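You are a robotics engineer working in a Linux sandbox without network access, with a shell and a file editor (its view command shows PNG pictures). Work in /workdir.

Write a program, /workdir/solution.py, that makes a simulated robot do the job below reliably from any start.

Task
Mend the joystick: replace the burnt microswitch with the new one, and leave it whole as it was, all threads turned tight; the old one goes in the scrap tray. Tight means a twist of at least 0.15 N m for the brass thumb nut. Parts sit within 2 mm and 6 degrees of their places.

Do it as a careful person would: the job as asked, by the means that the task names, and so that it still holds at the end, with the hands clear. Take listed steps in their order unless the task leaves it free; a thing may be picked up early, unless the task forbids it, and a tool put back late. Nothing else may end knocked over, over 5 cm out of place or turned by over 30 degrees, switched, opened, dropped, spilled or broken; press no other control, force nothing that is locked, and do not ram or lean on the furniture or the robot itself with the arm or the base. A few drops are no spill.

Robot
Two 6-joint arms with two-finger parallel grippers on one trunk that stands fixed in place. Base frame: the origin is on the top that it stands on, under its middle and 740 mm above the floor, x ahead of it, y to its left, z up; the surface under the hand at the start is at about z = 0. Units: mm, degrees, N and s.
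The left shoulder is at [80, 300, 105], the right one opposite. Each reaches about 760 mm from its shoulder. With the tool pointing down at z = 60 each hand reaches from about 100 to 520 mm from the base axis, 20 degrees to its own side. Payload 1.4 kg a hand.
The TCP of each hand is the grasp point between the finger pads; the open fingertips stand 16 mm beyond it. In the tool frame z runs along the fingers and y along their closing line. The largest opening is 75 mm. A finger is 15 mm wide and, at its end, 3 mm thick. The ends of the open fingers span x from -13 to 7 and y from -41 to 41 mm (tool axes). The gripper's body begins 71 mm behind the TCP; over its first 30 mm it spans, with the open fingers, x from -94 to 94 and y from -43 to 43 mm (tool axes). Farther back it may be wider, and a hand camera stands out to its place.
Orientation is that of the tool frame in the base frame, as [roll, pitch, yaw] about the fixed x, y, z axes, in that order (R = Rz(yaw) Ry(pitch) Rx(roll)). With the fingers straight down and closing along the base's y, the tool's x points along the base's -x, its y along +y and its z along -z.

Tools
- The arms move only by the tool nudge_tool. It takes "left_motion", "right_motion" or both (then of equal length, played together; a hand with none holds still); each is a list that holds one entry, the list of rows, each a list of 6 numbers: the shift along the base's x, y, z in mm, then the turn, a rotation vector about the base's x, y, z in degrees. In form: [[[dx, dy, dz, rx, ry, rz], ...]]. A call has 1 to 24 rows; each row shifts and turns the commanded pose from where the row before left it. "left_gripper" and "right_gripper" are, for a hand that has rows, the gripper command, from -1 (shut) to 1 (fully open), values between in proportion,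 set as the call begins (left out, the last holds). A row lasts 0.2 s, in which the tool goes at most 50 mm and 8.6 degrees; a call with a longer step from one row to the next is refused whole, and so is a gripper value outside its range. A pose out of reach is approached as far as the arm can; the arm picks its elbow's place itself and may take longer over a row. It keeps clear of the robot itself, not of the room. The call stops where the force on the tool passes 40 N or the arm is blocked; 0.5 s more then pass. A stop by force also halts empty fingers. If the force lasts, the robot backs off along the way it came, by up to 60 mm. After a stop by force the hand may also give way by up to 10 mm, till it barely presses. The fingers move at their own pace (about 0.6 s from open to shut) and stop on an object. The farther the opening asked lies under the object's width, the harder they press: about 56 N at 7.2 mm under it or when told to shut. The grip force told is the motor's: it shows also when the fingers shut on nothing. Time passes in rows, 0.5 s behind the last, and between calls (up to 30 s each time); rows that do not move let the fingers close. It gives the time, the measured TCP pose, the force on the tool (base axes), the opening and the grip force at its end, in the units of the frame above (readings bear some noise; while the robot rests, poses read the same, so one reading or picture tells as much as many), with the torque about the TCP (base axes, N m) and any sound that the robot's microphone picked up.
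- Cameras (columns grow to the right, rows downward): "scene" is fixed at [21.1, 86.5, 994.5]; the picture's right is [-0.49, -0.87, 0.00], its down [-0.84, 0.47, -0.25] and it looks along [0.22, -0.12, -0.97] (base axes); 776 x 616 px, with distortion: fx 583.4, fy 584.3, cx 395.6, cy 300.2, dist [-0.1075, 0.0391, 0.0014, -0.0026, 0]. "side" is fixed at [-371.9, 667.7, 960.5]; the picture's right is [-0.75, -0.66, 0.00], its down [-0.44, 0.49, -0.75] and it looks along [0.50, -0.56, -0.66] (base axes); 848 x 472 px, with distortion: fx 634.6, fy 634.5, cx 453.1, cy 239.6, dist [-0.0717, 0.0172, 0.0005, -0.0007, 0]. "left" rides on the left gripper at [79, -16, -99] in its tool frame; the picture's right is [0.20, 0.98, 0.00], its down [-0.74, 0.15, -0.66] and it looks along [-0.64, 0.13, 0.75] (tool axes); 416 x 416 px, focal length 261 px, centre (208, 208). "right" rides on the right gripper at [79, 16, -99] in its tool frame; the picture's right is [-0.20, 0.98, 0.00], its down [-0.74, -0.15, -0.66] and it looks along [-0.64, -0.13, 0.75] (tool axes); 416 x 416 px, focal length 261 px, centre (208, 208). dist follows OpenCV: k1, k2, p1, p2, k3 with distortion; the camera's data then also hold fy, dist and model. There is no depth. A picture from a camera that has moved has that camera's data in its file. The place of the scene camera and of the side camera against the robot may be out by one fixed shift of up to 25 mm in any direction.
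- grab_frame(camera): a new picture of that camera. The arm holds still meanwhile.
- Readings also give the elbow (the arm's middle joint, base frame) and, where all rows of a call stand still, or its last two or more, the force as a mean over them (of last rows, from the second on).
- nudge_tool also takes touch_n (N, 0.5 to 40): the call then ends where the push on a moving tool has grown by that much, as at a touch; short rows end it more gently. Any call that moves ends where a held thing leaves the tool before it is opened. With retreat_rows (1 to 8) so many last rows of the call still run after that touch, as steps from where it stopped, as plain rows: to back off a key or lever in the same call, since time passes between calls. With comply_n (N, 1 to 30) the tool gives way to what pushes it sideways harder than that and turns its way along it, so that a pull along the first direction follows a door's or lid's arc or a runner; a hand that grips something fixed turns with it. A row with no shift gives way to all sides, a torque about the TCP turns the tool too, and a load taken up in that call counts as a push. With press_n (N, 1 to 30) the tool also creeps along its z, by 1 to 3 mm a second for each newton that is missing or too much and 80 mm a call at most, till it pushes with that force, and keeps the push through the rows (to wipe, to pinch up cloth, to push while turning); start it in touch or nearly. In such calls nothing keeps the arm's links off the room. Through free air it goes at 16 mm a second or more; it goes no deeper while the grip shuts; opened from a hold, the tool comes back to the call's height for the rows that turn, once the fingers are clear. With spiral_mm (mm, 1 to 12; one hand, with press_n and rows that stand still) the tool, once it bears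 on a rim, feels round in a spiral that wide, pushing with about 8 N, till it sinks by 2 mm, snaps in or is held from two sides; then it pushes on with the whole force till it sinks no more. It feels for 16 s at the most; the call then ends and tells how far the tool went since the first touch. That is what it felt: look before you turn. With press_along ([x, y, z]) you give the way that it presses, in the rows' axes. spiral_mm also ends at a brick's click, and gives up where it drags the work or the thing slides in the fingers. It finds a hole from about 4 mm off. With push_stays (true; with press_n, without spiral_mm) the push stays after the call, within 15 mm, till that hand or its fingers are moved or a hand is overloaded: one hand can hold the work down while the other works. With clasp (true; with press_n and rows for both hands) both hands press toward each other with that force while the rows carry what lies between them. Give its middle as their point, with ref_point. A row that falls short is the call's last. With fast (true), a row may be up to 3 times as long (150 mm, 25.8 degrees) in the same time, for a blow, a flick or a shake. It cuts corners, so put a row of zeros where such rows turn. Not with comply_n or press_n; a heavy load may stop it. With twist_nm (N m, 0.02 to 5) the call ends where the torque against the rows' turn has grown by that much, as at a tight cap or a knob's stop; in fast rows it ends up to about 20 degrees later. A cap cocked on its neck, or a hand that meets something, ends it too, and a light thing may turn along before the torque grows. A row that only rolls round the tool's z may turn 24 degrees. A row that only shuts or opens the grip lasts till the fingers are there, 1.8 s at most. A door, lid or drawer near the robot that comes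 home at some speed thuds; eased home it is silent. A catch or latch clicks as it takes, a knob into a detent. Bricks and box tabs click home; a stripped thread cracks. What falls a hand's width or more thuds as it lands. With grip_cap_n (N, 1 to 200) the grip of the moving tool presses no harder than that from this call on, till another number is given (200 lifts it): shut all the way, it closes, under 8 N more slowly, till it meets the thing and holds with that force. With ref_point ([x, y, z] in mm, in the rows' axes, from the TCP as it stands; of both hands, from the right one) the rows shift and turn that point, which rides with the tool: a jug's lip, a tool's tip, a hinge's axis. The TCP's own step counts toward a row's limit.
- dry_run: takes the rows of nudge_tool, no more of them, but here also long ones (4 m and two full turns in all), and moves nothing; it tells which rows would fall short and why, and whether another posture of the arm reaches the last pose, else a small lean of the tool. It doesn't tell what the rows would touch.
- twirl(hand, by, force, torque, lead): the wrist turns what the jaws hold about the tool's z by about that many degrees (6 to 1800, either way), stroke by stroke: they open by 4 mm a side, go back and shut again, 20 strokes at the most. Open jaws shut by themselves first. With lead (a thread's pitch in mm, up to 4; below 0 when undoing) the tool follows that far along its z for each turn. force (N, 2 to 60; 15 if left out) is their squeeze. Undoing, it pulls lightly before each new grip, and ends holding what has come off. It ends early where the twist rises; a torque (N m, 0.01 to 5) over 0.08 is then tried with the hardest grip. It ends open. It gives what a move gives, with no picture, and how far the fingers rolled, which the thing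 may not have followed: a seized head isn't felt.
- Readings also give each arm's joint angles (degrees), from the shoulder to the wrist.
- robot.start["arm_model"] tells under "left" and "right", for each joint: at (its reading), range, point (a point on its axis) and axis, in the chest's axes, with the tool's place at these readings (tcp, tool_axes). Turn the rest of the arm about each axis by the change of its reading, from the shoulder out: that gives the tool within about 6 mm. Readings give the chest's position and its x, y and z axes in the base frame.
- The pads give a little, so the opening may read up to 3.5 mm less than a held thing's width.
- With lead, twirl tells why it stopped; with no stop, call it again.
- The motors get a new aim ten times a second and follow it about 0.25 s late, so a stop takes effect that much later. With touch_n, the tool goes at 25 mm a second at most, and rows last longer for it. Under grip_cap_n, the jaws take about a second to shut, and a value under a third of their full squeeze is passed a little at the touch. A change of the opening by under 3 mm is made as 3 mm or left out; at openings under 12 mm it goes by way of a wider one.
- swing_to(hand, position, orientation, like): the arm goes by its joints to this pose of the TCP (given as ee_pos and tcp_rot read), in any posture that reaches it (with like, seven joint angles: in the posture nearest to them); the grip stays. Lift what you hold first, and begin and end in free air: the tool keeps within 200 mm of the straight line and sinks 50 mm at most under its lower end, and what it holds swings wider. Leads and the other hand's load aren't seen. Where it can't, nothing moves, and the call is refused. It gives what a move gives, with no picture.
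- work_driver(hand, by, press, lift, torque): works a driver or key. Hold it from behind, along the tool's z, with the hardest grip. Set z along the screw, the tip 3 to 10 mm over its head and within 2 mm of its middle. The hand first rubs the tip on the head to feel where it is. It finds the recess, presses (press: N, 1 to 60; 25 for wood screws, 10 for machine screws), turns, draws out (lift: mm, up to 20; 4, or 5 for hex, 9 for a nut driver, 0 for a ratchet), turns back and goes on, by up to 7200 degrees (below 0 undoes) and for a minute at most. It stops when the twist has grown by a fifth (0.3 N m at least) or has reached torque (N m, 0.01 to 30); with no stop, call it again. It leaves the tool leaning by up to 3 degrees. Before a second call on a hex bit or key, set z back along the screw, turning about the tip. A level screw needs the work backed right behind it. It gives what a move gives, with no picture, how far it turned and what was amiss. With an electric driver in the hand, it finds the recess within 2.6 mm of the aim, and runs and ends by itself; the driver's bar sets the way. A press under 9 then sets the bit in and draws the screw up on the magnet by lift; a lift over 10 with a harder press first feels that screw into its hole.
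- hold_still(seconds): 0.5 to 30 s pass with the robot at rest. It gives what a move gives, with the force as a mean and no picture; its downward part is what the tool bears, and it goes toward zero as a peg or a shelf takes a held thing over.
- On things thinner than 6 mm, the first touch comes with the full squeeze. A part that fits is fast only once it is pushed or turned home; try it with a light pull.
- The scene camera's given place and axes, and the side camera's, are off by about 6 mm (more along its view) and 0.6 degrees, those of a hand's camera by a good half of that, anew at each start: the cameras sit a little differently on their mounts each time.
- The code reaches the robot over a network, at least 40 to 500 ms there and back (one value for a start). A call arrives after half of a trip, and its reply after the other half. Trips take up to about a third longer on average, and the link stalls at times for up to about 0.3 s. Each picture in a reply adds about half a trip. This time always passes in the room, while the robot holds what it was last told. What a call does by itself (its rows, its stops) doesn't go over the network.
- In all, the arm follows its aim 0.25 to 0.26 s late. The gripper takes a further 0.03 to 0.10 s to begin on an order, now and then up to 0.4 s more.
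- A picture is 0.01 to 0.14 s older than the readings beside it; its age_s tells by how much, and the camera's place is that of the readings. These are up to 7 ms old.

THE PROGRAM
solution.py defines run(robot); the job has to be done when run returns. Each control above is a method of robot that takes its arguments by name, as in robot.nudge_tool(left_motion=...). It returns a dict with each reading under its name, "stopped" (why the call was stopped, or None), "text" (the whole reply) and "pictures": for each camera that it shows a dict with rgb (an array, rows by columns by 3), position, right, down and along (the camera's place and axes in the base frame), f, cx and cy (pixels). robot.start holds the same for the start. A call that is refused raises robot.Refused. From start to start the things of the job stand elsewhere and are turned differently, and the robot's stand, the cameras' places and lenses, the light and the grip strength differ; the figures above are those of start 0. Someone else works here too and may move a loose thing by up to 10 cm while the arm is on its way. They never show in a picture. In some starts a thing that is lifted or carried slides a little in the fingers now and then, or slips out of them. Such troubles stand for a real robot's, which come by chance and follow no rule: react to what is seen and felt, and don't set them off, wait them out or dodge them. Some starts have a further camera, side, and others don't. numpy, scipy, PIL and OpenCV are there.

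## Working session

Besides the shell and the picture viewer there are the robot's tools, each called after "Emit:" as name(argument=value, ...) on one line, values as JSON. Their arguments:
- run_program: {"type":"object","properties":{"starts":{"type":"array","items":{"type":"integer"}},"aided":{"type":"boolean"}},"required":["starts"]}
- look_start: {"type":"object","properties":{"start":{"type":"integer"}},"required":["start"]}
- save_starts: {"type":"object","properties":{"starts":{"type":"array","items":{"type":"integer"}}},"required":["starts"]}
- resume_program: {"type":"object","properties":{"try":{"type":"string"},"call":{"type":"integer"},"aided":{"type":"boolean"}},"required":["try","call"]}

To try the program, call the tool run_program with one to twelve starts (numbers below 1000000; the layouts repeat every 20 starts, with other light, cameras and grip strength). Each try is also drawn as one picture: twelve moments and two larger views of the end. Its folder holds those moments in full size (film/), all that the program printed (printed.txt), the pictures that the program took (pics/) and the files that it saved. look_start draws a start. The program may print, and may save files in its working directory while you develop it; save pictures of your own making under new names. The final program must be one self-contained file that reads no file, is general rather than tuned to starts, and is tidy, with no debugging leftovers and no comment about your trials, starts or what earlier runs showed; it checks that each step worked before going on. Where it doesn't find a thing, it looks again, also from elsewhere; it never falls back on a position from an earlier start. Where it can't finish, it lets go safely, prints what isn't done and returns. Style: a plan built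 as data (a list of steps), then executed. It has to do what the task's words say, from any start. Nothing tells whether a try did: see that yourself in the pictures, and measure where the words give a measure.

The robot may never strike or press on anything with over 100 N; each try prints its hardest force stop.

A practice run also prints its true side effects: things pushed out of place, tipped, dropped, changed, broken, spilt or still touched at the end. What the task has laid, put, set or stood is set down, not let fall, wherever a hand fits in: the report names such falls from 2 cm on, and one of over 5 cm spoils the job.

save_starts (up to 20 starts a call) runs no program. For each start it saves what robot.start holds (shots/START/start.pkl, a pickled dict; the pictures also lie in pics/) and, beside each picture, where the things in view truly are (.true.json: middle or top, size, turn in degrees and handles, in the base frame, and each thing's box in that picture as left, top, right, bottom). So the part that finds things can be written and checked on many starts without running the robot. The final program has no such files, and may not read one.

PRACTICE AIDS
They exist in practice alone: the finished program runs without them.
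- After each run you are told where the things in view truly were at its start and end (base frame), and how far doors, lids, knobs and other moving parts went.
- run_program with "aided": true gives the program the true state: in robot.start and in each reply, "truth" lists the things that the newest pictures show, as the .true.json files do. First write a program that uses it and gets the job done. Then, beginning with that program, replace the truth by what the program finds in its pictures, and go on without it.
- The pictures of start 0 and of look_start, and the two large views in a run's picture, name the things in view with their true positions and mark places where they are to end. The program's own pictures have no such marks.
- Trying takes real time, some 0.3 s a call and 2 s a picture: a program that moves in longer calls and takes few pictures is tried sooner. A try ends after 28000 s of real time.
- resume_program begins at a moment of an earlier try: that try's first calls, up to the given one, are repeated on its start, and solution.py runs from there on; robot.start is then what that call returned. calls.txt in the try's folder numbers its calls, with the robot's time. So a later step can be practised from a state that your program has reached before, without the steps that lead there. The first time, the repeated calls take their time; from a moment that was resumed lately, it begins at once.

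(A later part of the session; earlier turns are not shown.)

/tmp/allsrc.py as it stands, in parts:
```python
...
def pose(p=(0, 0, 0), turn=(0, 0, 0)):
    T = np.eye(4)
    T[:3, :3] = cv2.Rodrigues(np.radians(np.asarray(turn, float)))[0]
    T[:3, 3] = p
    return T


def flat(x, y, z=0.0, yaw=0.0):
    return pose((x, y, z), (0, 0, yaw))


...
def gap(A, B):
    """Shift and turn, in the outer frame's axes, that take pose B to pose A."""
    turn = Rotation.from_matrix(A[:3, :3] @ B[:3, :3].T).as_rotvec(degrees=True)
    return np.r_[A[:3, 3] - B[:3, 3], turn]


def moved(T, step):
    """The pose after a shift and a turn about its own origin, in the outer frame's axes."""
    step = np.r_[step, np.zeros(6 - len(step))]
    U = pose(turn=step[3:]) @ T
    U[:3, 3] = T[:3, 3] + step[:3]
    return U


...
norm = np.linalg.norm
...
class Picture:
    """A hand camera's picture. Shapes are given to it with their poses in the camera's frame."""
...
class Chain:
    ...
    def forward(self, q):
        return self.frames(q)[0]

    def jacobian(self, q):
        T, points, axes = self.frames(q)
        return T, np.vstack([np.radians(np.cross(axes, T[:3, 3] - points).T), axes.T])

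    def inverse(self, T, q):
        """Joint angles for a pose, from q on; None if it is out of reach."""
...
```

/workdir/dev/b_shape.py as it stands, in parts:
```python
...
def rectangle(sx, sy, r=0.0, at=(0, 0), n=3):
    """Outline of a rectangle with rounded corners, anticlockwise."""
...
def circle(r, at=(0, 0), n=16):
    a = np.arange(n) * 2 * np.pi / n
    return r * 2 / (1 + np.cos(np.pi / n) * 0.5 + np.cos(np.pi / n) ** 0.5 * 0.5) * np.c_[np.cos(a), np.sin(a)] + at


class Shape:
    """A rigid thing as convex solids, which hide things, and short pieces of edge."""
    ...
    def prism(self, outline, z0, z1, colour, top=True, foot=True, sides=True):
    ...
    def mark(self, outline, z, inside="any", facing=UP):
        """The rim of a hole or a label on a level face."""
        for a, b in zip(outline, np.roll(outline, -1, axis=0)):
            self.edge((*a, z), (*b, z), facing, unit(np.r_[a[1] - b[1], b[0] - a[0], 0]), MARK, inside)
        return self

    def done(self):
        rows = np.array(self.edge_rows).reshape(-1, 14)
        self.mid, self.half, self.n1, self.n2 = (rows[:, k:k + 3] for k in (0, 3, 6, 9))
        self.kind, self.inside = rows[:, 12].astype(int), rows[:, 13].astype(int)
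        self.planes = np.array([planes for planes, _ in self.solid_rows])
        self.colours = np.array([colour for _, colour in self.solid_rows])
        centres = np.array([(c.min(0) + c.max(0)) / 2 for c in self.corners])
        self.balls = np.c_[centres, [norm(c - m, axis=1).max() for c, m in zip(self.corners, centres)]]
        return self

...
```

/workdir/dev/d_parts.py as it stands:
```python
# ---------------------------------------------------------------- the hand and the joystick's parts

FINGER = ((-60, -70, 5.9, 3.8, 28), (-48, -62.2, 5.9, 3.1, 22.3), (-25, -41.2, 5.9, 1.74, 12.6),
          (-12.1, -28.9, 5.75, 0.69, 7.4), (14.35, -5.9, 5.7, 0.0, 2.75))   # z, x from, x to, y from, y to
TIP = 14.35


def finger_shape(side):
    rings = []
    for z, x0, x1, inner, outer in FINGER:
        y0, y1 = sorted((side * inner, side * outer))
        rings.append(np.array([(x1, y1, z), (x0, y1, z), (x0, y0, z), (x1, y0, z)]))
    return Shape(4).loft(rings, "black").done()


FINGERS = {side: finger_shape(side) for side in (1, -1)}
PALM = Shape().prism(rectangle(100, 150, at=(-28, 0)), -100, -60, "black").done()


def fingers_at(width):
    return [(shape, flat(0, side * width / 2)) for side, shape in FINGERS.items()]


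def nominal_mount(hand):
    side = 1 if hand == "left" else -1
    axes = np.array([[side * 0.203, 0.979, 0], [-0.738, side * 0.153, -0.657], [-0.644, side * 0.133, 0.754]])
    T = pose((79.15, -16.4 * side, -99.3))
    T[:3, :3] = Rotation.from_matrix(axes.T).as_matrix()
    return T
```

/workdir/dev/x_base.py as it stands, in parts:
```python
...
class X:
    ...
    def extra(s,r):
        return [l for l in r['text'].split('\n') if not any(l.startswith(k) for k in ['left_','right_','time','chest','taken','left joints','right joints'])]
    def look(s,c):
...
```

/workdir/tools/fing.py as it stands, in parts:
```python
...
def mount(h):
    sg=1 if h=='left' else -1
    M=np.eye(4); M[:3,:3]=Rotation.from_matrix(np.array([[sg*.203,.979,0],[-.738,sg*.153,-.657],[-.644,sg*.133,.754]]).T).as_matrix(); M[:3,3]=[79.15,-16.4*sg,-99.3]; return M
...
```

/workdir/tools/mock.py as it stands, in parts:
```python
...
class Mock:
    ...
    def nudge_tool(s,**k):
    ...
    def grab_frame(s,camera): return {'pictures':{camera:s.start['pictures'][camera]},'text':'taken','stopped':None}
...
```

View /workdir/start0/pics/000_scene.png

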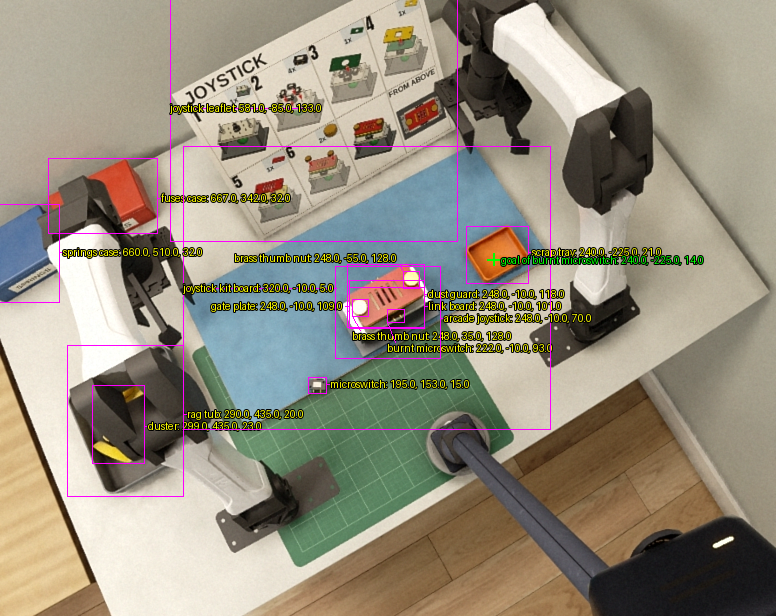

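```bash
cd /workdir; cat > dev/f_hand.py <<'EOF'
# ---------------------------------------------------------------- one arm with its gripper and camera

FRICTION_LAG = np.array([0.3, 0.6, 0.7, 0.45, 0.35, 0.45])   # degrees that a joint trails its command
GEAR_PLAY = np.array([0.14, 0.03, 0.03, 0.03, 0.03, 0.03])   # degrees that a link trails its motor

# What the readings miss: joint offsets, the arm's stand, the tool's seat, gear play and a remainder of the place.
ERROR_MEAN = np.r_[0, 0.4, 0, 1.6, 0.2, 0, 6, 0, 0, 0, -0.35, 0, 0, 0, -1.5, 0, 0, 0, -GEAR_PLAY, np.zeros(6)]
ERROR_SPREAD = np.r_[0.5, 0.8, 0.8, 1.3, 1, 2, 6, 4, 1.5, 0.4, 0.4, 0.5, 1, 1, 1, 0.4, 0.4, 0.4,
                     0.05, 0.03, 0.03, 0.03, 0.03, 0.03, 0.7, 0.7, 0.7, 0.25, 0.25, 0.25]
REMAINDER = slice(24, 30)


class Trouble(Exception):
    """A step did not go as it should."""


def carry(frame, point):
    """Takes a shift and turn in a frame's own axes to the shift and turn of a point in the outer axes."""
    R = frame[:3, :3]
    return np.block([[R, np.radians(np.cross(R.T, point - frame[:3, 3]).T)], [np.zeros((3, 3)), R]])


def between(A, B, share):
    return moved(A, gap(B, A) * share)


class Hand:
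    """Moves by true poses of the tool: it learns from pictures how far the readings are off."""

    def __init__(self, robot, name):
        self.robot, self.name = robot, name
        self.chain = Chain(robot.start, name)
        self.error, self.error_doubt = ERROR_MEAN.copy(), np.diag(ERROR_SPREAD ** 2)
        self.lag = np.c_[np.zeros(6), FRICTION_LAG]
        self.lag_doubt = np.array([np.diag([0.3, 0.15]) ** 2] * 6)
        self.play = np.zeros(6)
        self.q = np.array(robot.start[name + "_joint angles"])[JOINTS]
        self.read(robot.start)
        self.lose_command()
        self.mount, self.gain = nominal_mount(name), 1.0
        self.held = None

    # --- readings

    def read(self, reply):
        T = pose(reply[self.name + "_ee_pos"])
        T[:3, :3] = Rotation.from_euler("xyz", reply[self.name + "_tcp_rot"], degrees=True).as_matrix()
        q = self.chain.inverse(T, np.array(reply[self.name + "_joint angles"])[JOINTS])
        self.play = np.clip(self.play + (q - self.q) / GEAR_PLAY, -1, 1)
        kept = np.exp(-norm(q - self.q) / 40)
        self.error[REMAINDER] *= kept
        self.error_doubt[REMAINDER] *= kept
        self.error_doubt[:, REMAINDER] *= kept
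        self.error_doubt[REMAINDER, REMAINDER] += np.diag(ERROR_SPREAD[REMAINDER] ** 2) * (1 - kept ** 2)
        self.q, self.reply = q, reply
        self.width = reply[self.name + "_grip_width"]
        self.force = np.array(reply[self.name + "_contact_force"])

    def lose_command(self):
        """After a call that steers by itself, the command is only known to be near the arm."""
        self.command = self.chain.forward(self.q)
        self.lag[:, 0] = 0
        self.lag_doubt[:, 0, 1] = self.lag_doubt[:, 1, 0] = 0
        self.lag_doubt[:, 0, 0] = 1.0

    def true_pose(self, q=None, play=None):
        q, play = self.q if q is None else q, self.play if play is None else play
        joints, stand, seat, plays, remainder = self.error.reshape(5, 6)
        foot = pose(self.chain.points[0])
        T = self.chain.forward(q + joints + plays * play) @ pose(seat[:3], seat[3:])
        return moved(moved(foot, stand) @ inv(foot) @ T, remainder)

    def error_rates(self):
        T, J = self.chain.jacobian(self.q)
        return np.hstack([J, carry(pose(self.chain.points[0]), T[:3, 3]), carry(T, T[:3, 3]), J * self.play, np.eye(6)])

    def joints_for(self, T, q=None, play=None, margin=1.0):
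        """Readings of the joints that put the tool truly at a pose; None if there are none."""
        q = np.array(self.q if q is None else q)
        for _ in range(25):
            miss = gap(T, self.true_pose(q, play))
            if np.abs(miss).max() < 0.01:
                low, high = self.chain.range.T
                return q if np.all((q > low + margin) & (q < high - margin)) else None
            J = self.chain.jacobian(q)[1]
            step = np.linalg.solve(J.T @ J + 1e-4 * np.eye(6), J.T @ miss)
            q += step * min(1.0, 25 / np.abs(step).max())
        return None

    # --- moving

    def call(self, control, **arguments):
        """One of the robot's own skills, done with this hand."""
        self.read(getattr(self.robot, control)(hand=self.name, **arguments))
        self.lose_command()
        return self.reply

    def send(self, commands, opening=None, **options):
        """Play commanded poses as rows. Tells whether all were played."""
        rows = [gap(B, A).tolist() for A, B in zip([self.command, *commands], commands)]
        if opening is not None:
            options[self.name + "_gripper"] = float(np.clip(opening / 37.5 - 1, -1, 1))
        self.read(self.robot.nudge_tool(**{self.name + "_motion": [rows]}, **options))
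        self.command = commands[-1]
        cut_short = self.reply["stopped"] or any("out of reach" in key for key in self.reply)
        if cut_short or "press_n" in options or "comply_n" in options:
            self.lose_command()
        return not cut_short

    def follow(self, path, free=True, **options):
        """Go through joint readings, a row each, with each joint's command led by its friction."""
        ordered = self.chain.inverse(self.command, self.q)
        lead, last, way = ordered - self.q, self.q.copy(), np.zeros(6)
        commands = []
        for q in path:
            going = np.abs(q - last) > 0.04
            way[going], last[going] = np.sign(q - last)[going], q[going]
            lead = np.where(way != 0, self.lag[:, 0] + way * self.lag[:, 1], lead)
            command = self.chain.forward(np.clip(last + lead, *(self.chain.range + [0.2, -0.2]).T))
            before = commands[-1] if commands else self.command
            step = gap(command, before)
            parts = int(max(norm(step[:3]) / 49, norm(step[3:]) / 8.5)) + 1
            commands += [between(before, command, (k + 1) / parts) for k in range(parts)]
        start = self.q
        for k in range(0, len(commands), 24):
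            if not self.send(commands[k:k + 24], **options):
                return False
        if free:
            self.learn_lag(last + lead - self.q, way * (np.abs(self.q - start) > 0.05), norm(self.q - start))
        return True

    def learn_lag(self, seen, way, travel):
        self.lag_doubt[:, 0, 0] += 0.01 ** 2 + (0.004 * travel) ** 2
        for k in np.flatnonzero(way):
            h = np.array([1, way[k]])
            gain = self.lag_doubt[k] @ h / (h @ self.lag_doubt[k] @ h + 0.08 ** 2)
            self.lag[k] += gain * (seen[k] - h @ self.lag[k])
            self.lag_doubt[k] -= np.outer(gain, h @ self.lag_doubt[k])
        self.lag[:, 1] = np.clip(self.lag[:, 1], 0.3 * FRICTION_LAG, 2.5 * FRICTION_LAG)

    def line(self, T, pace=20.0, **options):
        """Go straight to a true pose, at about pace mm a row, easing in and out."""
        here = self.true_pose()
        step = gap(T, here)
        count = int(np.ceil(1.3 * max(norm(step[:3]) / pace, norm(step[3:]) / 6) + 0.7))
        shares = np.linspace(0, 1, count + 1)[1:]
        path, q, play = [], self.q, self.play
        for share in 0.4 * shares + 0.3 * (1 - np.cos(np.pi * shares)):
            aim = self.joints_for(between(here, T, share), q, play, 0.3)
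            if aim is None:
                raise Trouble(f"the {self.name} arm does not reach")
            slid = np.clip(play + (aim - q) / GEAR_PLAY, -1, 1)
            q, play = aim - self.error[18:24] * (slid - play), slid
            path.append(q)
        return self.follow(path, **options)

    def settle(self, T, within=0.6, tries=4, **options):
        """Go to a true pose and trim what the joints' friction leaves."""
        for _ in range(tries):
            miss = gap(T, self.true_pose())
            if norm(miss[:3]) < within and norm(miss[3:]) < within:
                return True
            self.line(T, **options)
        return norm(gap(T, self.true_pose())[:3]) < 2 * within

    def jaws(self, opening, **options):
        self.send([self.command], opening, **options)
        return self.width

    # --- seeing

    def look(self):
        return Picture(self.robot.grab_frame(camera=self.name)["pictures"][self.name], self.gain)

    def own_parts(self):
        """The fingers and the palm in the camera's frame."""
        return [(shape, inv(self.mount) @ T) for shape, T in [*fingers_at(max(self.width, 0)), (PALM, np.eye(4))]]

    def find_mount(self, picture):
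        """Where the camera sits on the hand, from the fingers' outline."""
        found = fit(picture, fingers_at(self.width), inv(nominal_mount(self.name)), np.diag([3, 3, 3, 0.25, 0.25, 0.25]) ** 2)
        if found.share > 0.3:
            self.mount = inv(found.T)
        return found
EOF
cat > dev/g_bench.py <<'EOF'
# ---------------------------------------------------------------- what stands where

class Thing:
    """A rigid thing. Its pose is given in the frame of what bears it: a hand, another thing or the room."""

    def __init__(self, name, shape, place=None, bearer=None):
        self.name, self.shape, self.place, self.bearer = name, shape, place, bearer

    def true_pose(self):
        return self.place if self.bearer is None else self.bearer.true_pose() @ self.place

    def hand_to(self, bearer, T=None):
        T = self.true_pose() if T is None else T
        self.bearer, self.place = bearer, T if bearer is None else inv(bearer.true_pose()) @ T

    def middle(self):
        """A frame in the middle of its edges."""
        return self.true_pose() @ pose(self.shape.mid.mean(axis=0))


class Bench:
    def __init__(self, robot):
        self.robot = robot
        self.hands = {name: Hand(robot, name) for name in HANDS}
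        self.things = []

    def add(self, *arguments):
        self.things.append(Thing(*arguments))
        return self.things[-1]

    def scenery(self, hand, left_out):
        """The other things as this hand's camera sees them: those that stand, and those that go with the hand."""
        to_camera = inv(hand.true_pose() @ hand.mount)
        rest = [t for t in self.things if t not in left_out and t.place is not None]
        standing = [(t.shape, to_camera @ t.true_pose()) for t in rest if t.bearer is not hand]
        carried = [(t.shape, to_camera @ t.true_pose()) for t in rest if t.bearer is hand]
        return standing, hand.own_parts() + carried

    def sight(self, hand, thing, picture, doubt=np.zeros(6), least=0.4):
        """Fit a standing thing, with all that it bears; this corrects both its pose and the arm's error."""
        group = [thing] + [t for t in self.things if t.bearer is thing]
        frame, tool = thing.true_pose() @ pose(thing.shape.heart), hand.true_pose()
        to_camera = inv(tool @ hand.mount)
        rates = -np.linalg.solve(carry(frame, tool[:3, 3]), hand.error_rates())
        own = np.diag(np.square(doubt))
        together = rates @ hand.error_doubt @ rates.T + own + np.diag([0.15] * 3 + [0.05] * 3) ** 2
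        wide = 2 * together + np.diag([1.0] * 3 + [0.3] * 3) ** 2
        parts = [(t.shape, inv(frame) @ t.true_pose()) for t in group]
        found = fit(picture, parts, to_camera @ frame, wide, *self.scenery(hand, group))
        found.good = found.share > least and found.amount > 4
        if found.good:
            found.step = gap(inv(to_camera @ frame) @ found.T, np.eye(4))
            blend = np.linalg.inv(np.eye(6) + found.sureness @ together)
            pull = blend @ (np.linalg.inv(wide) + found.sureness) @ found.step
            spread = hand.error_doubt @ rates.T
            hand.error += spread @ pull
            hand.error_doubt -= spread @ blend @ found.sureness @ spread.T
            T = frame @ pose(*np.split(own @ pull, 2)) @ pose(-thing.shape.heart)
            thing.hand_to(thing.bearer, T)
        return found

    def sight_held(self, hand, thing, picture, doubt, least=0.4):
        """Fit a held thing; this corrects its pose in the hand."""
        frame = thing.place @ pose(thing.shape.heart)
        standing, carried = self.scenery(hand, [thing])
        found = fit(picture, [(thing.shape, pose(-thing.shape.heart))], inv(hand.mount) @ frame,
                    np.diag(np.square(doubt)), standing, carried)
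        found.good = found.share > least and found.amount > 4
        if found.good:
            found.step = gap(inv(inv(hand.mount) @ frame) @ found.T, np.eye(4))
            thing.place = hand.mount @ found.T @ pose(-thing.shape.heart)
        return found
EOF
python3 - <<'EOF'
s=open('/workdir/dev/b_shape.py').read()
s=s.replace('''    def done(self):
''','''    def done(self, heart=(0, 0, 0)):
        self.heart = np.array(heart, float)
''')
open('/workdir/dev/b_shape.py','w').write(s)
s=open('/workdir/dev/g_bench.py').read()
s=s.replace('''
    def middle(self):
        """A frame in the middle of its edges."""
        return self.true_pose() @ pose(self.shape.mid.mean(axis=0))
''','')
open('/workdir/dev/g_bench.py','w').write(s)
EOF
cat >> dev/d_parts.py <<'EOF'
STUD_Y = 45.0


def joystick_shape():
    s = Shape().prism(rectangle(100, 150), 10, 18, "grey")
    for k in (1, -1):
        s.prism(rectangle(60, 5, at=(0, k * 62.5)), 18, 75, "grey", top=False)
        for j in (1, -1):
            s.prism(circle(4, (j * 20, k * 62), 8), 76.6, 78, "grey", foot=False)
    s.prism(rectangle(65, 135), 75, 76.6, "grey", top=False, sides=False)
    s.prism(rectangle(70.4, 106.4, 2, n=2), 76.6, 86.8, "white")
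    return s.done((0, 0, 100))


def plate_shape(colour, thickness):
    s = Shape().prism(rectangle(56, 106, 4.5), 5, 5 + thickness, colour)
    for k in (1, -1):
        s.prism(rectangle(40, 14, at=(0, k * 46)), 0, 5, colour, top=False)
    return s


def guard_shape():
    s = plate_shape("red", 3)
    for k in range(-2, 3):
        s.mark(rectangle(30, 3.8, at=(0, k * 10)), 8)
    return s.done((0, 0, 7))


JOYSTICK = joystick_shape()
GUARD = guard_shape()
GATE = plate_shape("yellow", 4).done((0, 0, 7))
LINK = plate_shape("green", 2).done((0, 0, 6))
NUT = Shape().prism(circle(12), 3, 12.5, "brass", foot=False).done((0, 0, 10))
BOARD = Shape().prism(rectangle(260, 600), 0, 10, "blue").done((0, 0, 10))


EOF
python3 - <<'EOF'
import pickle,numpy as np
np.set_printoptions(precision=3,suppress=True,linewidth=200)
d=pickle.load(open('/workdir/shots/0/start.pkl','rb'))
print(d.keys()); print(d['arm_model']['right']); print({k:v for k,v in d['pictures']['right'].items() if k!='rgb'})
EOF
ls runs/002_start0/pics runs/003_start0/pics | head -50
```

```text
dict_keys(['stopped', 'text', 'time_s', 'left_ee_pos', 'left_tcp_rot', 'left_contact_force', 'left_ft_torque', 'left_grip_width', 'left_gripper_force', 'left_joint angles', 'left_elbow', 'right_ee_pos', 'right_tcp_rot', 'right_contact_force', 'right_ft_torque', 'right_grip_width', 'right_gripper_force', 'right_joint angles', 'right_elbow', 'chest position', 'chest axes', 'pictures', 'arm_model'])
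{'at': [0.47, 26.27, 0.0, 73.5, 81.94, 89.65, 0.31], 'range': [[-148.0, 173.0], [-88.0, 118.0], [0.0, 0.0], [2.0, 175.0], [-88.0, 88.0], [2.0, 178.0], [-118.0, 118.0]], 'point': [[60.0, -300.0, -40.9], [80.0, -299.8, 0.0], [80.0, -299.8, 0.0], [196.8, -298.8, 236.8], [448.5, -296.8, 254.3], [485.7, -296.5, 179.2], [445.2, -296.6, 145.1]], 'axis': [[0.0, 0.0, 1.0], [-0.0083, 1.0, 0.0], [0.0, 0.0, 0.0], [-0.0083, 1.0, 0.0], [-0.0083, 1.0, 0.0], [-0.9995, -0.0083, 0.0298], [-0.0299, 0.0059, -0.9995]], 'slides': [False, False, False, False, False, False, False], 'tcp': [397.3, -295.9, 15.5], 'tool_axes': [[-0.9996, -0.0029, 0.0299], [-0.0027, 1.0, 0.006], [-0.0299, 0.0059, -0.9995]]}
{'position': array([ 321.3, -279.9,  221.3]), 'right': array([0.2  , 0.98 , 0.002]), 'down': array([ 0.758, -0.155,  0.634]), 'along': array([ 0.621, -0.125, -0.773]), 'f': 260.7, 'cx': 208.0, 'cy': 208.0, 'age_s': 0.127}
runs/002_start0/pics:
000_left.json
000_left.png
000_right.json
000_right.png
000_scene.json
000_scene.png
000_side.json
000_side.png
002_left.json
002_left.png
004_left.json
004_left.png
007_left.json
007_left.png
009_left.json
009_left.png
011_left.json
011_left.png
015_left.json
015_left.png
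017_left.json
017_left.png
020_left.json
020_left.png
023_left.json
023_left.png
026_left.json
026_left.png
028_left.json
028_left.png

runs/003_start0/pics:
000_left.json
000_left.png
000_right.json
000_right.png
000_scene.json
000_scene.png
000_side.json
000_side.png
```

```bash
cd /workdir; python3 - <<'EOF'
s=open('/workdir/dev/f_hand.py').read()
s=s.replace('''    def settle(self''','''    def sweep(self, way, **options):
        """Go through joint readings without a halt, easing in and out."""
        way = np.array([self.q, *way])
        lengths = [0.0]
        for a, b in zip(way, way[1:]):
            step = gap(self.chain.forward(a), self.chain.forward(b))
            lengths.append(lengths[-1] + max(norm(step[:3]) / 32, norm(step[3:]) / 6, np.abs(a - b).max() / 8, 1e-3))
        shares = np.linspace(0, 1, int(lengths[-1] * 1.2) + 3)[1:]
        reached = (0.6 * shares + 0.2 * (1 - np.cos(np.pi * shares))) * lengths[-1]
        return self.follow(np.array([np.interp(reached, lengths, column) for column in way.T]).T, **options)

    def settle(self''')
s=s.replace('''def between(A''','''def tool_at(p, yaw, lean=0.0):
    """The tool with its fingers down and its camera looking toward yaw; lean swings the fingers that way."""
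    return pose(p, (0, 0, yaw)) @ pose(turn=(0, 180 - lean, 0))


def between(A''')
open('/workdir/dev/f_hand.py','w').write(s)
EOF
cat > tools/xp.py <<'EOF'
# experiment harness: exec'd by solution.py during development
import glob,sys,pickle,json,time,os
exec(open('/workdir/tools/ld.py').read())
class Log:
    def __init__(s,robot): s.r=robot; s.start=robot.start; s.Refused=robot.Refused; s.log=[]; s.verbose=False
    def __getattr__(s,n):
        if n.startswith('__'): raise AttributeError(n)
        def f(**k):
            r=getattr(s.r,n)(**k); s.log.append((n,k,r))
            ex=[l for l in r['text'].split('\n') if not any(l.startswith(p) for p in ['left_','right_','time','chest','taken','left joints','right joints'])]
            if n!='grab_frame' and (r['stopped'] or n!='nudge_tool' or s.verbose): print('   #%d'%len(s.log),n,{a:b for a,b in k.items() if 'motion' not in a},r['stopped'],ex,r.get('time_s'))
            return r
        return f
    def save(s): pickle.dump((s.start,s.log),open('log.pkl','wb'))
def truth_of(robot):
    return robot.start.get('truth') or json.load(open('/workdir/shots/0/pics/000_scene.true.json'))['things']
def last_truth(L,*names):
    for n,k,r in L.log[::-1]:
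        if 'truth' in r: return [(t['name'],t['centre'],t['yaw'],t['tilt']) for t in r['truth'] if 'tilt' in t and any(a in t['name'] for a in names)]
SHOTS=[]
def snap(b,h,tag,thing=None):
    pic=h.look(); f=None
    if thing is not None:
        before=h.true_pose(); f=b.sight(h,thing,pic); print('  sight',tag,'#%d'%len(b.robot.log),round(f.share,2),round(f.amount),'corr',gap(h.true_pose(),before))
    SHOTS.append(dict(tag=tag,n=len(b.robot.log),hand=h.name,tool=h.true_pose(),mount=h.mount.copy(),width=h.width,things={t.name:t.true_pose() for t in b.things}))
    pickle.dump(SHOTS,open('shots.pkl','wb'))
    return pic
def report(h,T,tag): print(tag,'#%d'%len(h.robot.log),'miss',gap(h.true_pose(),T),'F',h.force,'w',h.width,'t',h.reply['time_s'])
EOF
cat > solution.py <<'EOF'
exec(open('/workdir/tools/xp.py').read())
def run(robot):
    L=Log(robot)
    try: job(L)
    finally: L.save()
def job(L):
    b=Bench(L); tr=truth_of(L); c=[t['centre'] for t in tr if t['name']=='dust guard'][0]
    joy=b.add('joy',JOYSTICK,flat(c[0],c[1])); b.add('board',BOARD,flat(c[0]+72,c[1]))
    link=b.add('link',LINK,flat(0,0,97.6),joy); gate=b.add('gate',GATE,flat(0,0,104.6),joy); guard=b.add('guard',GUARD,flat(0,0,113.6),joy)
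    nuts={k:b.add('nut%d'%k,NUT,flat(0,45*k,121.6),joy) for k in (1,-1)}
    name='left' if c[1]>0 else 'right'; sg=1 if name=='left' else -1; h=b.hands[name]
    print(h.find_mount(Picture(L.start['pictures'][name])).share, gap(h.mount,nominal_mount(name)))
    n=nuts[sg].true_pose()[:3,3]; yaw=-90*sg
    up=tool_at((330,sg*270,190),-sg*20,20)
    A=tool_at((n[0],n[1]+sg*10,185),yaw,15)
    h.sweep([h.joints_for(up),h.joints_for(A)]); report(h,A,'A'); snap(b,h,'A',joy)
    A=tool_at((n[0],n[1]+sg*10,170),yaw+sg*50,10)
    h.sweep([h.joints_for(A)]); report(h,A,'B'); snap(b,h,'B',joy)
    A=tool_at((n[0],n[1],156),yaw+sg*30)
    h.sweep([h.joints_for(A)],opening=38); report(h,A,'C'); snap(b,h,'C',joy)
    for k in range(3): h.line(A); report(h,A,'trim')
    snap(b,h,'C2',joy); print(h.lag.T)
    for z in (146,139):
        A=tool_at((n[0],n[1],z),yaw+sg*30); h.line(A,5); report(h,A,'down'); snap(b,h,'D',joy)
    h.settle(A); report(h,A,'settled'); snap(b,h,'E',joy); print(h.lag.T)
    h.call('hold_still',seconds=3); report(h,A,'held')
    for k in range(4):
        r=h.call('twirl',by=-500,lead=-1.0,force=15); report(h,A,'twirl'); print(h.q); snap(b,h,'T',joy); print(last_truth(L,'nut'))
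        if h.width<26: break
EOF
python3 tools/mock.py 0 2>&1 | tail -30
```

```text
down #11 miss [-0.91 -0.63  4.99  0.97 -0.58  0.19] F [0.1 0.9 0.8] w 74.9 t 0.0
  sight D #12 0.04 12 corr [0. 0. 0. 0. 0. 0.]
down #13 miss [ 0.53 -0.42 -1.54 -0.3   0.09 -0.23] F [0.1 0.9 0.8] w 74.9 t 0.0
  sight D #14 0.03 10 corr [0. 0. 0. 0. 0. 0.]
settled #18 miss [ 0.43 -0.52 -1.84 -0.3   0.09 -0.23] F [0.1 0.9 0.8] w 74.9 t 0.0
  sight E #19 0.03 10 corr [0. 0. 0. 0. 0. 0.]
[[ 0.04 -0.03  0.03 -0.06  0.05 -0.03]
 [ 0.09  0.18  0.21  0.14  0.1   0.14]]
   #20 hold_still {'hand': 'right', 'seconds': 3} None [] 0.0
held #20 miss [ 0.43 -0.52 -1.84 -0.3   0.09 -0.23] F [0.1 0.9 0.8] w 74.9 t 0.0
   #21 twirl {'hand': 'right', 'by': -500, 'lead': -1.0, 'force': 15} None [] 0.0
twirl #21 miss [ 0.43 -0.52 -1.84 -0.3   0.09 -0.23] F [0.1 0.9 0.8] w 74.9 t 0.0
[53.79 17.16 82.27 79.1  89.65 -5.8 ]
  sight T #22 0.03 10 corr [0. 0. 0. 0. 0. 0.]
None
   #23 twirl {'hand': 'right', 'by': -500, 'lead': -1.0, 'force': 15} None [] 0.0
twirl #23 miss [ 0.43 -0.52 -1.84 -0.3   0.09 -0.23] F [0.1 0.9 0.8] w 74.9 t 0.0
[53.79 17.16 82.27 79.1  89.65 -5.8 ]
  sight T #24 0.03 10 corr [0. 0. 0. 0. 0. 0.]
None
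   #25 twirl {'hand': 'right', 'by': -500, 'lead': -1.0, 'force': 15} None [] 0.0
twirl #25 miss [ 0.43 -0.52 -1.84 -0.3   0.09 -0.23] F [0.1 0.9 0.8] w 74.9 t 0.0
[53.79 17.16 82.27 79.1  89.65 -5.8 ]
  sight T #26 0.03 10 corr [0. 0. 0. 0. 0. 0.]
None
   #27 twirl {'hand': 'right', 'by': -500, 'lead': -1.0, 'force': 15} None [] 0.0
twirl #27 miss [ 0.43 -0.52 -1.84 -0.3   0.09 -0.23] F [0.1 0.9 0.8] w 74.9 t 0.0
[53.79 17.16 82.27 79.1  89.65 -5.8 ]
  sight T #28 0.03 10 corr [0. 0. 0. 0. 0. 0.]
None
```

Emit:
run_program(starts=[0,2], aided=true)

```text
start 0: the program ran to its end; ended at 239 s after 24 calls; force stops 0; side effects: none; picture: runs/006_start0/film.png
truly, at the start (base frame, mm): microswitch middle [195.0, 153.0, 15.0], turned 58.0 degrees; link board middle [248.0, -10.0, 101.0], turned -90.0 degrees; gate plate middle [248.0, -10.0, 109.0], turned -90.0 degrees; dust guard middle [248.0, -10.0, 118.0], turned -90.0 degrees; brass thumb nut middle [248.0, 35.0, 128.0], turned -90.0 degrees; brass thumb nut middle [248.0, -55.0, 128.0], turned -90.0 degrees; burnt microswitch middle [222.0, -10.0, 93.0], turned 90.0 degrees; scrap tray top [240.0, -225.0, 14.0], turned -90.0 degrees; duster middle [299.0, 435.0, 23.0], its own corners [[287.0, 523.0, 25.0], [280.0, 437.0, 5.0], [260.0, 379.0, 10.0], [378.0, 436.0, 6.0]], 19% lying open; scrap tray middle [240.0, -225.0, 21.0], turned -90.0 degrees; rag tub middle [290.0, 435.0, 20.0], turned -90.0 degrees; joystick leaflet middle [581.0, -85.0, 133.0], turned -87.0 degrees; fuses case middle [667.0, 342.0, 32.0], turned -92.0 degrees; joystick kit board middle [320.0, -10.0, 5.0], turned -90.0 degrees; arcade joystick middle [248.0, -10.0, 70.0], turned -90.0 degrees; springs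 case middle [660.0, 510.0, 32.0], turned -87.0 degrees
truly, at the end (base frame, mm): microswitch middle [195.0, 152.0, 15.0], turned 58.0 degrees; link board middle [248.0, -10.0, 101.0], turned -90.0 degrees; gate plate middle [248.0, -10.0, 109.0], turned -90.0 degrees; dust guard middle [248.0, -10.0, 118.0], turned -90.0 degrees; brass thumb nut middle [248.0, 35.0, 128.0], turned -90.0 degrees; brass thumb nut middle [248.0, -55.0, 134.0], turned 103.0 degrees; burnt microswitch middle [222.0, -10.0, 93.0], turned 90.0 degrees; scrap tray top [240.0, -225.0, 14.0], turned -90.0 degrees; arcade joystick middle [248.0, -10.0, 70.0], turned -90.0 degrees; joystick kit board middle [320.0, -10.0, 5.0], turned -90.0 degrees; duster middle [299.0, 435.0, 23.0], its own corners [[287.0, 523.0, 25.0], [280.0, 437.0, 5.0], [260.0, 379.0, 10.0], [378.0, 436.0, 6.0]], 19% lying open; rag tub middle [290.0, 435.0, 20.0], turned -90.0 degrees; scrap tray middle [240.0, -225.0, 21.0], turned -90.0 degrees; fuses case middle [667.0, 342.0, 32.0], turned -92.0 degrees; joystick leaflet middle [581.0, -85.0, 133.0], turned -87.0 degrees; springs case middle [660.0, 510.0, 32.0], turned -87.0 degrees
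.02 -0.12 -0.24 -0.03  0.07  0.02]
[[ 0.19 -0.03 -0.2  -0.06  0.14  0.09]
 [ 0.22  0.7   0.5   0.27  0.23  0.31]]
down #11 miss [-0.49 -1.02  0.2   0.08 -0.24 -0.21] F [0.1 0.2 0.6] w 37.9 t 15.5
  sight D #12 0.67 244 corr [ 0.12 -0.07 -0.09 -0.06  0.11  0.01]
down #13 miss [ 0.24  0.28  0.34  0.26 -0.01  0.  ] F [ 0.2 -0.6  1. ] w 37.9 t 17.2
  sight D #14 0.66 237 corr [ 0.05 -0.13 -0.01 -0.02  0.01 -0.03]
settled #14 miss [ 0.3   0.14  0.33  0.24 -0.   -0.03] F [ 0.2 -0.6  1. ] w 37.9 t 17.2
  sight E #15 0.66 235 corr [-0.   -0.01 -0.01 -0.01  0.   -0.  ]
[[ 0.16  0.08 -0.31  0.01  0.14  0.05]
 [ 0.2   0.64  0.43  0.21  0.19  0.27]]
   #16 hold_still {'hand': 'right', 'seconds': 3} None [] 21.6
held #16 miss [ 0.27  0.08  0.15  0.22  0.01 -0.03] F [ 0.2 -0.4  1.4] w 37.9 t 21.6
   #17 twirl {'hand': 'right', 'by': -500, 'lead': -1.0, 'force': 15} None ['fingers rolled: -500.0', 'strokes: 5'] 81.3
twirl #17 miss [ -0.2   -0.07   0.99   0.17   0.4  -41.79] F [-0.6  0.  -0.3] w 55.9 t 81.3
[48.27 16.24 82.29 80.21 89.52 26.78]
  sight T #18 0.73 255 corr [ 1.07  0.05 -0.63  0.5  -0.22 -0.24]
[('brass thumb nut', [248.0, 35.0, 128.0], -90.0, 0), ('brass thumb nut', [248.0, -55.0, 129.0], 48.0, 0)]
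   #19 twirl {'hand': 'right', 'by': -500, 'lead': -1.0, 'force': 15} None ['fingers rolled: -500.0', 'strokes: 5'] 144.9
twirl #19 miss [  0.34  -0.75   1.3    0.72   0.91 -84.23] F [-0.8  0.1  0.3] w 56.2 t 144.9
[44.53 10.53 89.4  78.83 89.1  65.35]
  sight T #20 0.69 177 corr [ 0.55  0.14  0.1   0.2   0.63 -0.07]
[('brass thumb nut', [248.0, 35.0, 128.0], -90.0, 0), ('brass thumb nut', [248.0, -55.0, 131.0], -174.0, 0)]
   #21 twirl {'hand': 'right', 'by': -500, 'lead': -1.0, 'force': 15} None ['fingers rolled: -500.0', 'strokes: 4'] 188.7
twirl #21 miss [ 0.08 -1.25  3.84  1.22 -0.93 54.49] F [-0.4 -0.1  0. ] w 36.0 t 188.7
[ 59.29  12.02  86.62  79.03  89.42 -58.96]
  sight T #22 0.74 181 corr [-0.63  1.11 -0.83  0.18 -0.05  0.16]
[('brass thumb nut', [248.0, 35.0, 128.0], -90.0, 0), ('brass thumb nut', [248.0, -55.0, 132.0], -35.0, 0)]
   #23 twirl {'hand': 'right', 'by': -500, 'lead': -1.0, 'force': 15} None ['fingers rolled: -500.0', 'strokes: 4'] 238.6
twirl #23 miss [-1.28 -0.12  4.12  1.88 -0.55 12.79] F [-0.1  0.4 -0.1] w 36.0 t 238.6
[ 54.82  15.82  81.62  79.88  89.17 -21.25]
  sight T #24 0.68 223 corr [ 1.07 -0.9  -0.31  0.16  0.08 -0.18]
[('brass thumb nut', [248.0, 35.0, 128.0], -90.0, 0), ('brass thumb nut', [248.0, -55.0, 134.0], 103.0, 0)]

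start 2: the program ran to its end; ended at 241 s after 26 calls; force stops 0; side effects: none; picture: runs/006_start2/film.png
truly, at the start (base frame, mm): microswitch middle [83.0, 101.0, 5.0], turned -78.0 degrees; link board middle [248.0, 90.0, 101.0], turned -90.0 degrees; gate plate middle [248.0, 90.0, 109.0], turned -90.0 degrees; dust guard middle [248.0, 90.0, 118.0], turned -90.0 degrees; brass thumb nut middle [248.0, 135.0, 128.0], turned -90.0 degrees; brass thumb nut middle [248.0, 45.0, 128.0], turned -90.0 degrees; burnt microswitch middle [222.0, 90.0, 93.0], turned 90.0 degrees; scrap tray top [240.0, -125.0, 14.0], turned -90.0 degrees; joystick kit board middle [320.0, 90.0, 5.0], turned -90.0 degrees; scrap tray middle [240.0, -125.0, 21.0], turned -90.0 degrees; arcade joystick middle [248.0, 90.0, 70.0], turned -90.0 degrees; duster middle [299.0, 535.0, 23.0], its own corners [[287.0, 623.0, 25.0], [280.0, 537.0, 5.0], [260.0, 479.0, 10.0], [378.0, 536.0, 6.0]], 19% lying open; rag tub middle [290.0, 535.0, 20.0], turned -90.0 degrees; hinges case middle [657.0, -415.0, 32.0], turned -95.0 degrees; fuses case middle [667.0, 442.0, 32.0], turned -92.0 degrees; joystick leaflet middle [580.0, 27.0, 133.0], turned -92.0 degrees
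truly, at the end (base frame, mm): microswitch middle [83.0, 101.0, 5.0], turned -78.0 degrees; link board middle [248.0, 90.0, 101.0], turned -90.0 degrees; gate plate middle [248.0, 90.0, 109.0], turned -90.0 degrees; dust guard middle [248.0, 90.0, 118.0], turned -90.0 degrees; brass thumb nut middle [248.0, 135.0, 134.0], turned 98.0 degrees; brass thumb nut middle [248.0, 45.0, 128.0], turned -90.0 degrees; burnt microswitch middle [222.0, 90.0, 93.0], turned 90.0 degrees; scrap tray top [240.0, -125.0, 14.0], turned -90.0 degrees; arcade joystick middle [248.0, 90.0, 70.0], turned -90.0 degrees; joystick kit board middle [320.0, 90.0, 5.0], turned -90.0 degrees; scrap tray middle [240.0, -125.0, 21.0], turned -90.0 degrees; hinges case middle [657.0, -415.0, 32.0], turned -95.0 degrees; joystick leaflet middle [580.0, 27.0, 133.0], turned -92.0 degrees; duster middle [299.0, 535.0, 23.0], its own corners [[287.0, 623.0, 25.0], [280.0, 537.0, 5.0], [260.0, 479.0, 10.0], [378.0, 536.0, 6.0]], 19% lying open; rag tub middle [290.0, 535.0, 20.0], turned -90.0 degrees
67 250 corr [ 0.16  0.27 -0.2   0.09  0.08 -0.12]
[[ 0.04 -0.05 -0.14  0.03  0.07  0.04]
 [ 0.17  0.38  0.33  0.2   0.22  0.36]]
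down #11 miss [ 0.45  0.53 -0.87  0.17  0.02  0.17] F [ 1.2 -0.5  0. ] w 37.8 t 14.3
  sight D #12 0.68 248 corr [0.12 0.17 0.07 0.02 0.07 0.06]
down #13 miss [ 0.96 -0.17  0.77  0.02  0.02  0.  ] F [ 1.3 -0.3  0. ] w 37.8 t 15.7
  sight D #14 0.66 241 corr [ 0.06  0.21 -0.1  -0.01  0.03  0.03]
settled #16 miss [-0.12  0.05 -0.09  0.03 -0.13 -0.03] F [-0.7  0.1  0.3] w 37.8 t 17.6
  sight E #17 0.67 241 corr [-0.01 -0.02 -0.1   0.   -0.06  0.06]
[[ 0.04 -0.06 -0.11  0.05  0.04  0.07]
 [ 0.17  0.39  0.35  0.21  0.19  0.33]]
   #18 hold_still {'hand': 'left', 'seconds': 3} None [] 21.4
held #18 miss [-0.21  0.17 -0.2   0.07 -0.17  0.04] F [-0.5  1.6 -0.6] w 37.8 t 21.4
   #19 twirl {'hand': 'left', 'by': -500, 'lead': -1.0, 'force': 15} None ['fingers rolled: -500.0', 'strokes: 6'] 82.5
twirl #19 miss [  0.21   1.88   4.24   0.64  -0.75 -42.42] F [-0.6  1.  -0.5] w 36.3 t 82.5
[ 50.8   -1.32 101.43  76.98  89.85 -52.26]
  sight T #20 0.79 192 corr [-0.12 -0.15 -0.09 -0.37 -0.17 -0.31]
[('brass thumb nut', [248.0, 135.0, 129.0], 45.0, 0), ('brass thumb nut', [248.0, 45.0, 128.0], -90.0, 0)]
   #21 twirl {'hand': 'left', 'by': -500, 'lead': -1.0, 'force': 15} None ['fingers rolled: -500.0', 'strokes: 4'] 122.6
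twirl #21 miss [-1.58 -1.3   5.78  0.35 -1.07 95.53] F [-0.1  0.9  0.2] w 36.3 t 122.6
[ 33.57  -3.59 103.15  77.94  90.34  68.94]
  sight T #22 0.71 164 corr [ 1.04  0.78 -0.66 -0.   -0.24  0.19]
[('brass thumb nut', [248.0, 135.0, 131.0], -177.0, 0), ('brass thumb nut', [248.0, 45.0, 128.0], -90.0, 0)]
   #23 twirl {'hand': 'left', 'by': -500, 'lead': -1.0, 'force': 15} None ['fingers rolled: -500.0', 'strokes: 4'] 172.9
twirl #23 miss [ 0.28  0.4   8.5   1.4  -2.17 53.68] F [ 0.6  0.1 -0.7] w 37.1 t 172.9
[38.46  2.18 96.75 78.94 91.54 31.53]
  sight T #24 0.71 213 corr [-0.92 -0.65 -0.34  0.   -0.19 -0.28]
[('brass thumb nut', [248.0, 135.0, 132.0], -39.0, 0), ('brass thumb nut', [248.0, 45.0, 128.0], -90.0, 0)]
   #25 twirl {'hand': 'left', 'by': -500, 'lead': -1.0, 'force': 15} None ['fingers rolled: -500.0', 'strokes: 4'] 241.1
twirl #25 miss [-2.24  0.41 10.14  1.6  -3.32 10.55] F [ 0.1  0.6 -0.5] w 74.9 t 241.1
[45.48  2.49 96.1  78.1  92.46 -4.42]
  sight T #26 0.69 252 corr [ 0.65 -0.25  0.22  0.11 -0.13  0.01]
[('brass thumb nut', [248.0, 135.0, 134.0], 98.0, 0), ('brass thumb nut', [248.0, 45.0, 128.0], -90.0, 0)]
```

```bash
cd /workdir; ls -l --time-style=full-iso runs/006_start0/ | head -20; head -20 runs/006_start0/printed.txt; ls runs/006_start0/pics | tr '\n' ' '; ls runs/006_start0/film
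```

```text
total 10472
-rw-r--r-- 1 agent agent     477 1970-01-01 00:00:00.000000000 +0000 calls.txt
drwxr-xr-x 2 agent agent    4096 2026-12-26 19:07:03.688166289 +0000 film
-rw-r--r-- 1 agent agent 1198065 1970-01-01 00:00:00.000000000 +0000 film.png
-rw-r--r-- 1 agent agent 9484395 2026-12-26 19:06:33.652165022 +0000 log.pkl
drwxr-xr-x 2 agent agent    4096 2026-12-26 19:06:33.555126102 +0000 pics
-rw-r--r-- 1 agent agent    3271 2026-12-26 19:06:33.650277620 +0000 printed.txt
-rw-r--r-- 1 agent agent   15045 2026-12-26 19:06:33.650277620 +0000 shots.pkl
-rw-r--r-- 1 agent agent    1678 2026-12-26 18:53:47.310080962 +0000 solution.py
0.7661994967050139 [ 3.87 -0.32 -2.85  0.16 -0.12 -0.1 ]
A #1 miss [-0.39 -0.77  0.08 -0.13  0.35 -0.14] F [-0.3  0.6 -0.7] w 74.9 t 5.1
  sight A #2 0.76 221 corr [-6.29  0.28 -1.75  0.93  0.54 -3.22]
B #3 miss [-0.66 -1.2  -0.52 -0.25  0.06  0.24] F [-1.   0.1 -0.3] w 74.9 t 8.4
  sight B #4 0.66 245 corr [-0.4   1.2  -0.13  0.15  0.12 -0.09]
C #5 miss [ 2.48 -0.57  0.61  0.28 -0.26 -0.4 ] F [-1.  -0.8 -0.7] w 37.9 t 10.7
  sight C #6 0.69 267 corr [ 0.76  0.39 -0.18 -0.12  0.2  -0.17]
trim #7 miss [ 0.37  0.33 -2.26 -0.3   0.03  0.33] F [1.5 0.8 1.1] w 37.9 t 12.0
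trim #8 miss [-1.14 -0.14  1.39 -0.02 -0.09 -0.19] F [-0.8 -1.3 -1. ] w 37.9 t 12.9
trim #9 miss [-0.96 -0.21 -1.18 -0.03  0.25  0.27] F [0.4 1.1 0.1] w 37.9 t 13.8
  sight C2 #10 0.68 254 corr [ 0.02 -0.12 -0.24 -0.03  0.07  0.02]
[[ 0.19 -0.03 -0.2  -0.06  0.14  0.09]
 [ 0.22  0.7   0.5   0.27  0.23  0.31]]
down #11 miss [-0.49 -1.02  0.2   0.08 -0.24 -0.21] F [0.1 0.2 0.6] w 37.9 t 15.5
  sight D #12 0.67 244 corr [ 0.12 -0.07 -0.09 -0.06  0.11  0.01]
down #13 miss [ 0.24  0.28  0.34  0.26 -0.01  0.  ] F [ 0.2 -0.6  1. ] w 37.9 t 17.2
  sight D #14 0.66 237 corr [ 0.05 -0.13 -0.01 -0.02  0.01 -0.03]
settled #14 miss [ 0.3   0.14  0.33  0.24 -0.   -0.03] F [ 0.2 -0.6  1. ] w 37.9 t 17.2
  sight E #15 0.66 235 corr [-0.   -0.01 -0.01 -0.01  0.   -0.  ]
[[ 0.16  0.08 -0.31  0.01  0.14  0.05]
000_left.json 000_left.png 000_right.json 000_right.png 000_scene.json 000_scene.png 000_side.json 000_side.png 003_right.json 003_right.png 005_right.json 005_right.png 008_right.json 008_right.png 012_right.json 012_right.png 014_right.json 014_right.png 017_right.json 017_right.png 018_right.json 018_right.png 022_right.json 022_right.png 025_right.json 025_right.png 028_right.json 028_right.png 031_right.json 031_right.png 00_0s.png
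01_5s.png
02_5s.png
03_11s.png
04_17s.png
05_81s.png
06_81s.png
07_145s.png
08_189s.png
09_239s.png
10_239s.png
11_239s.png
```

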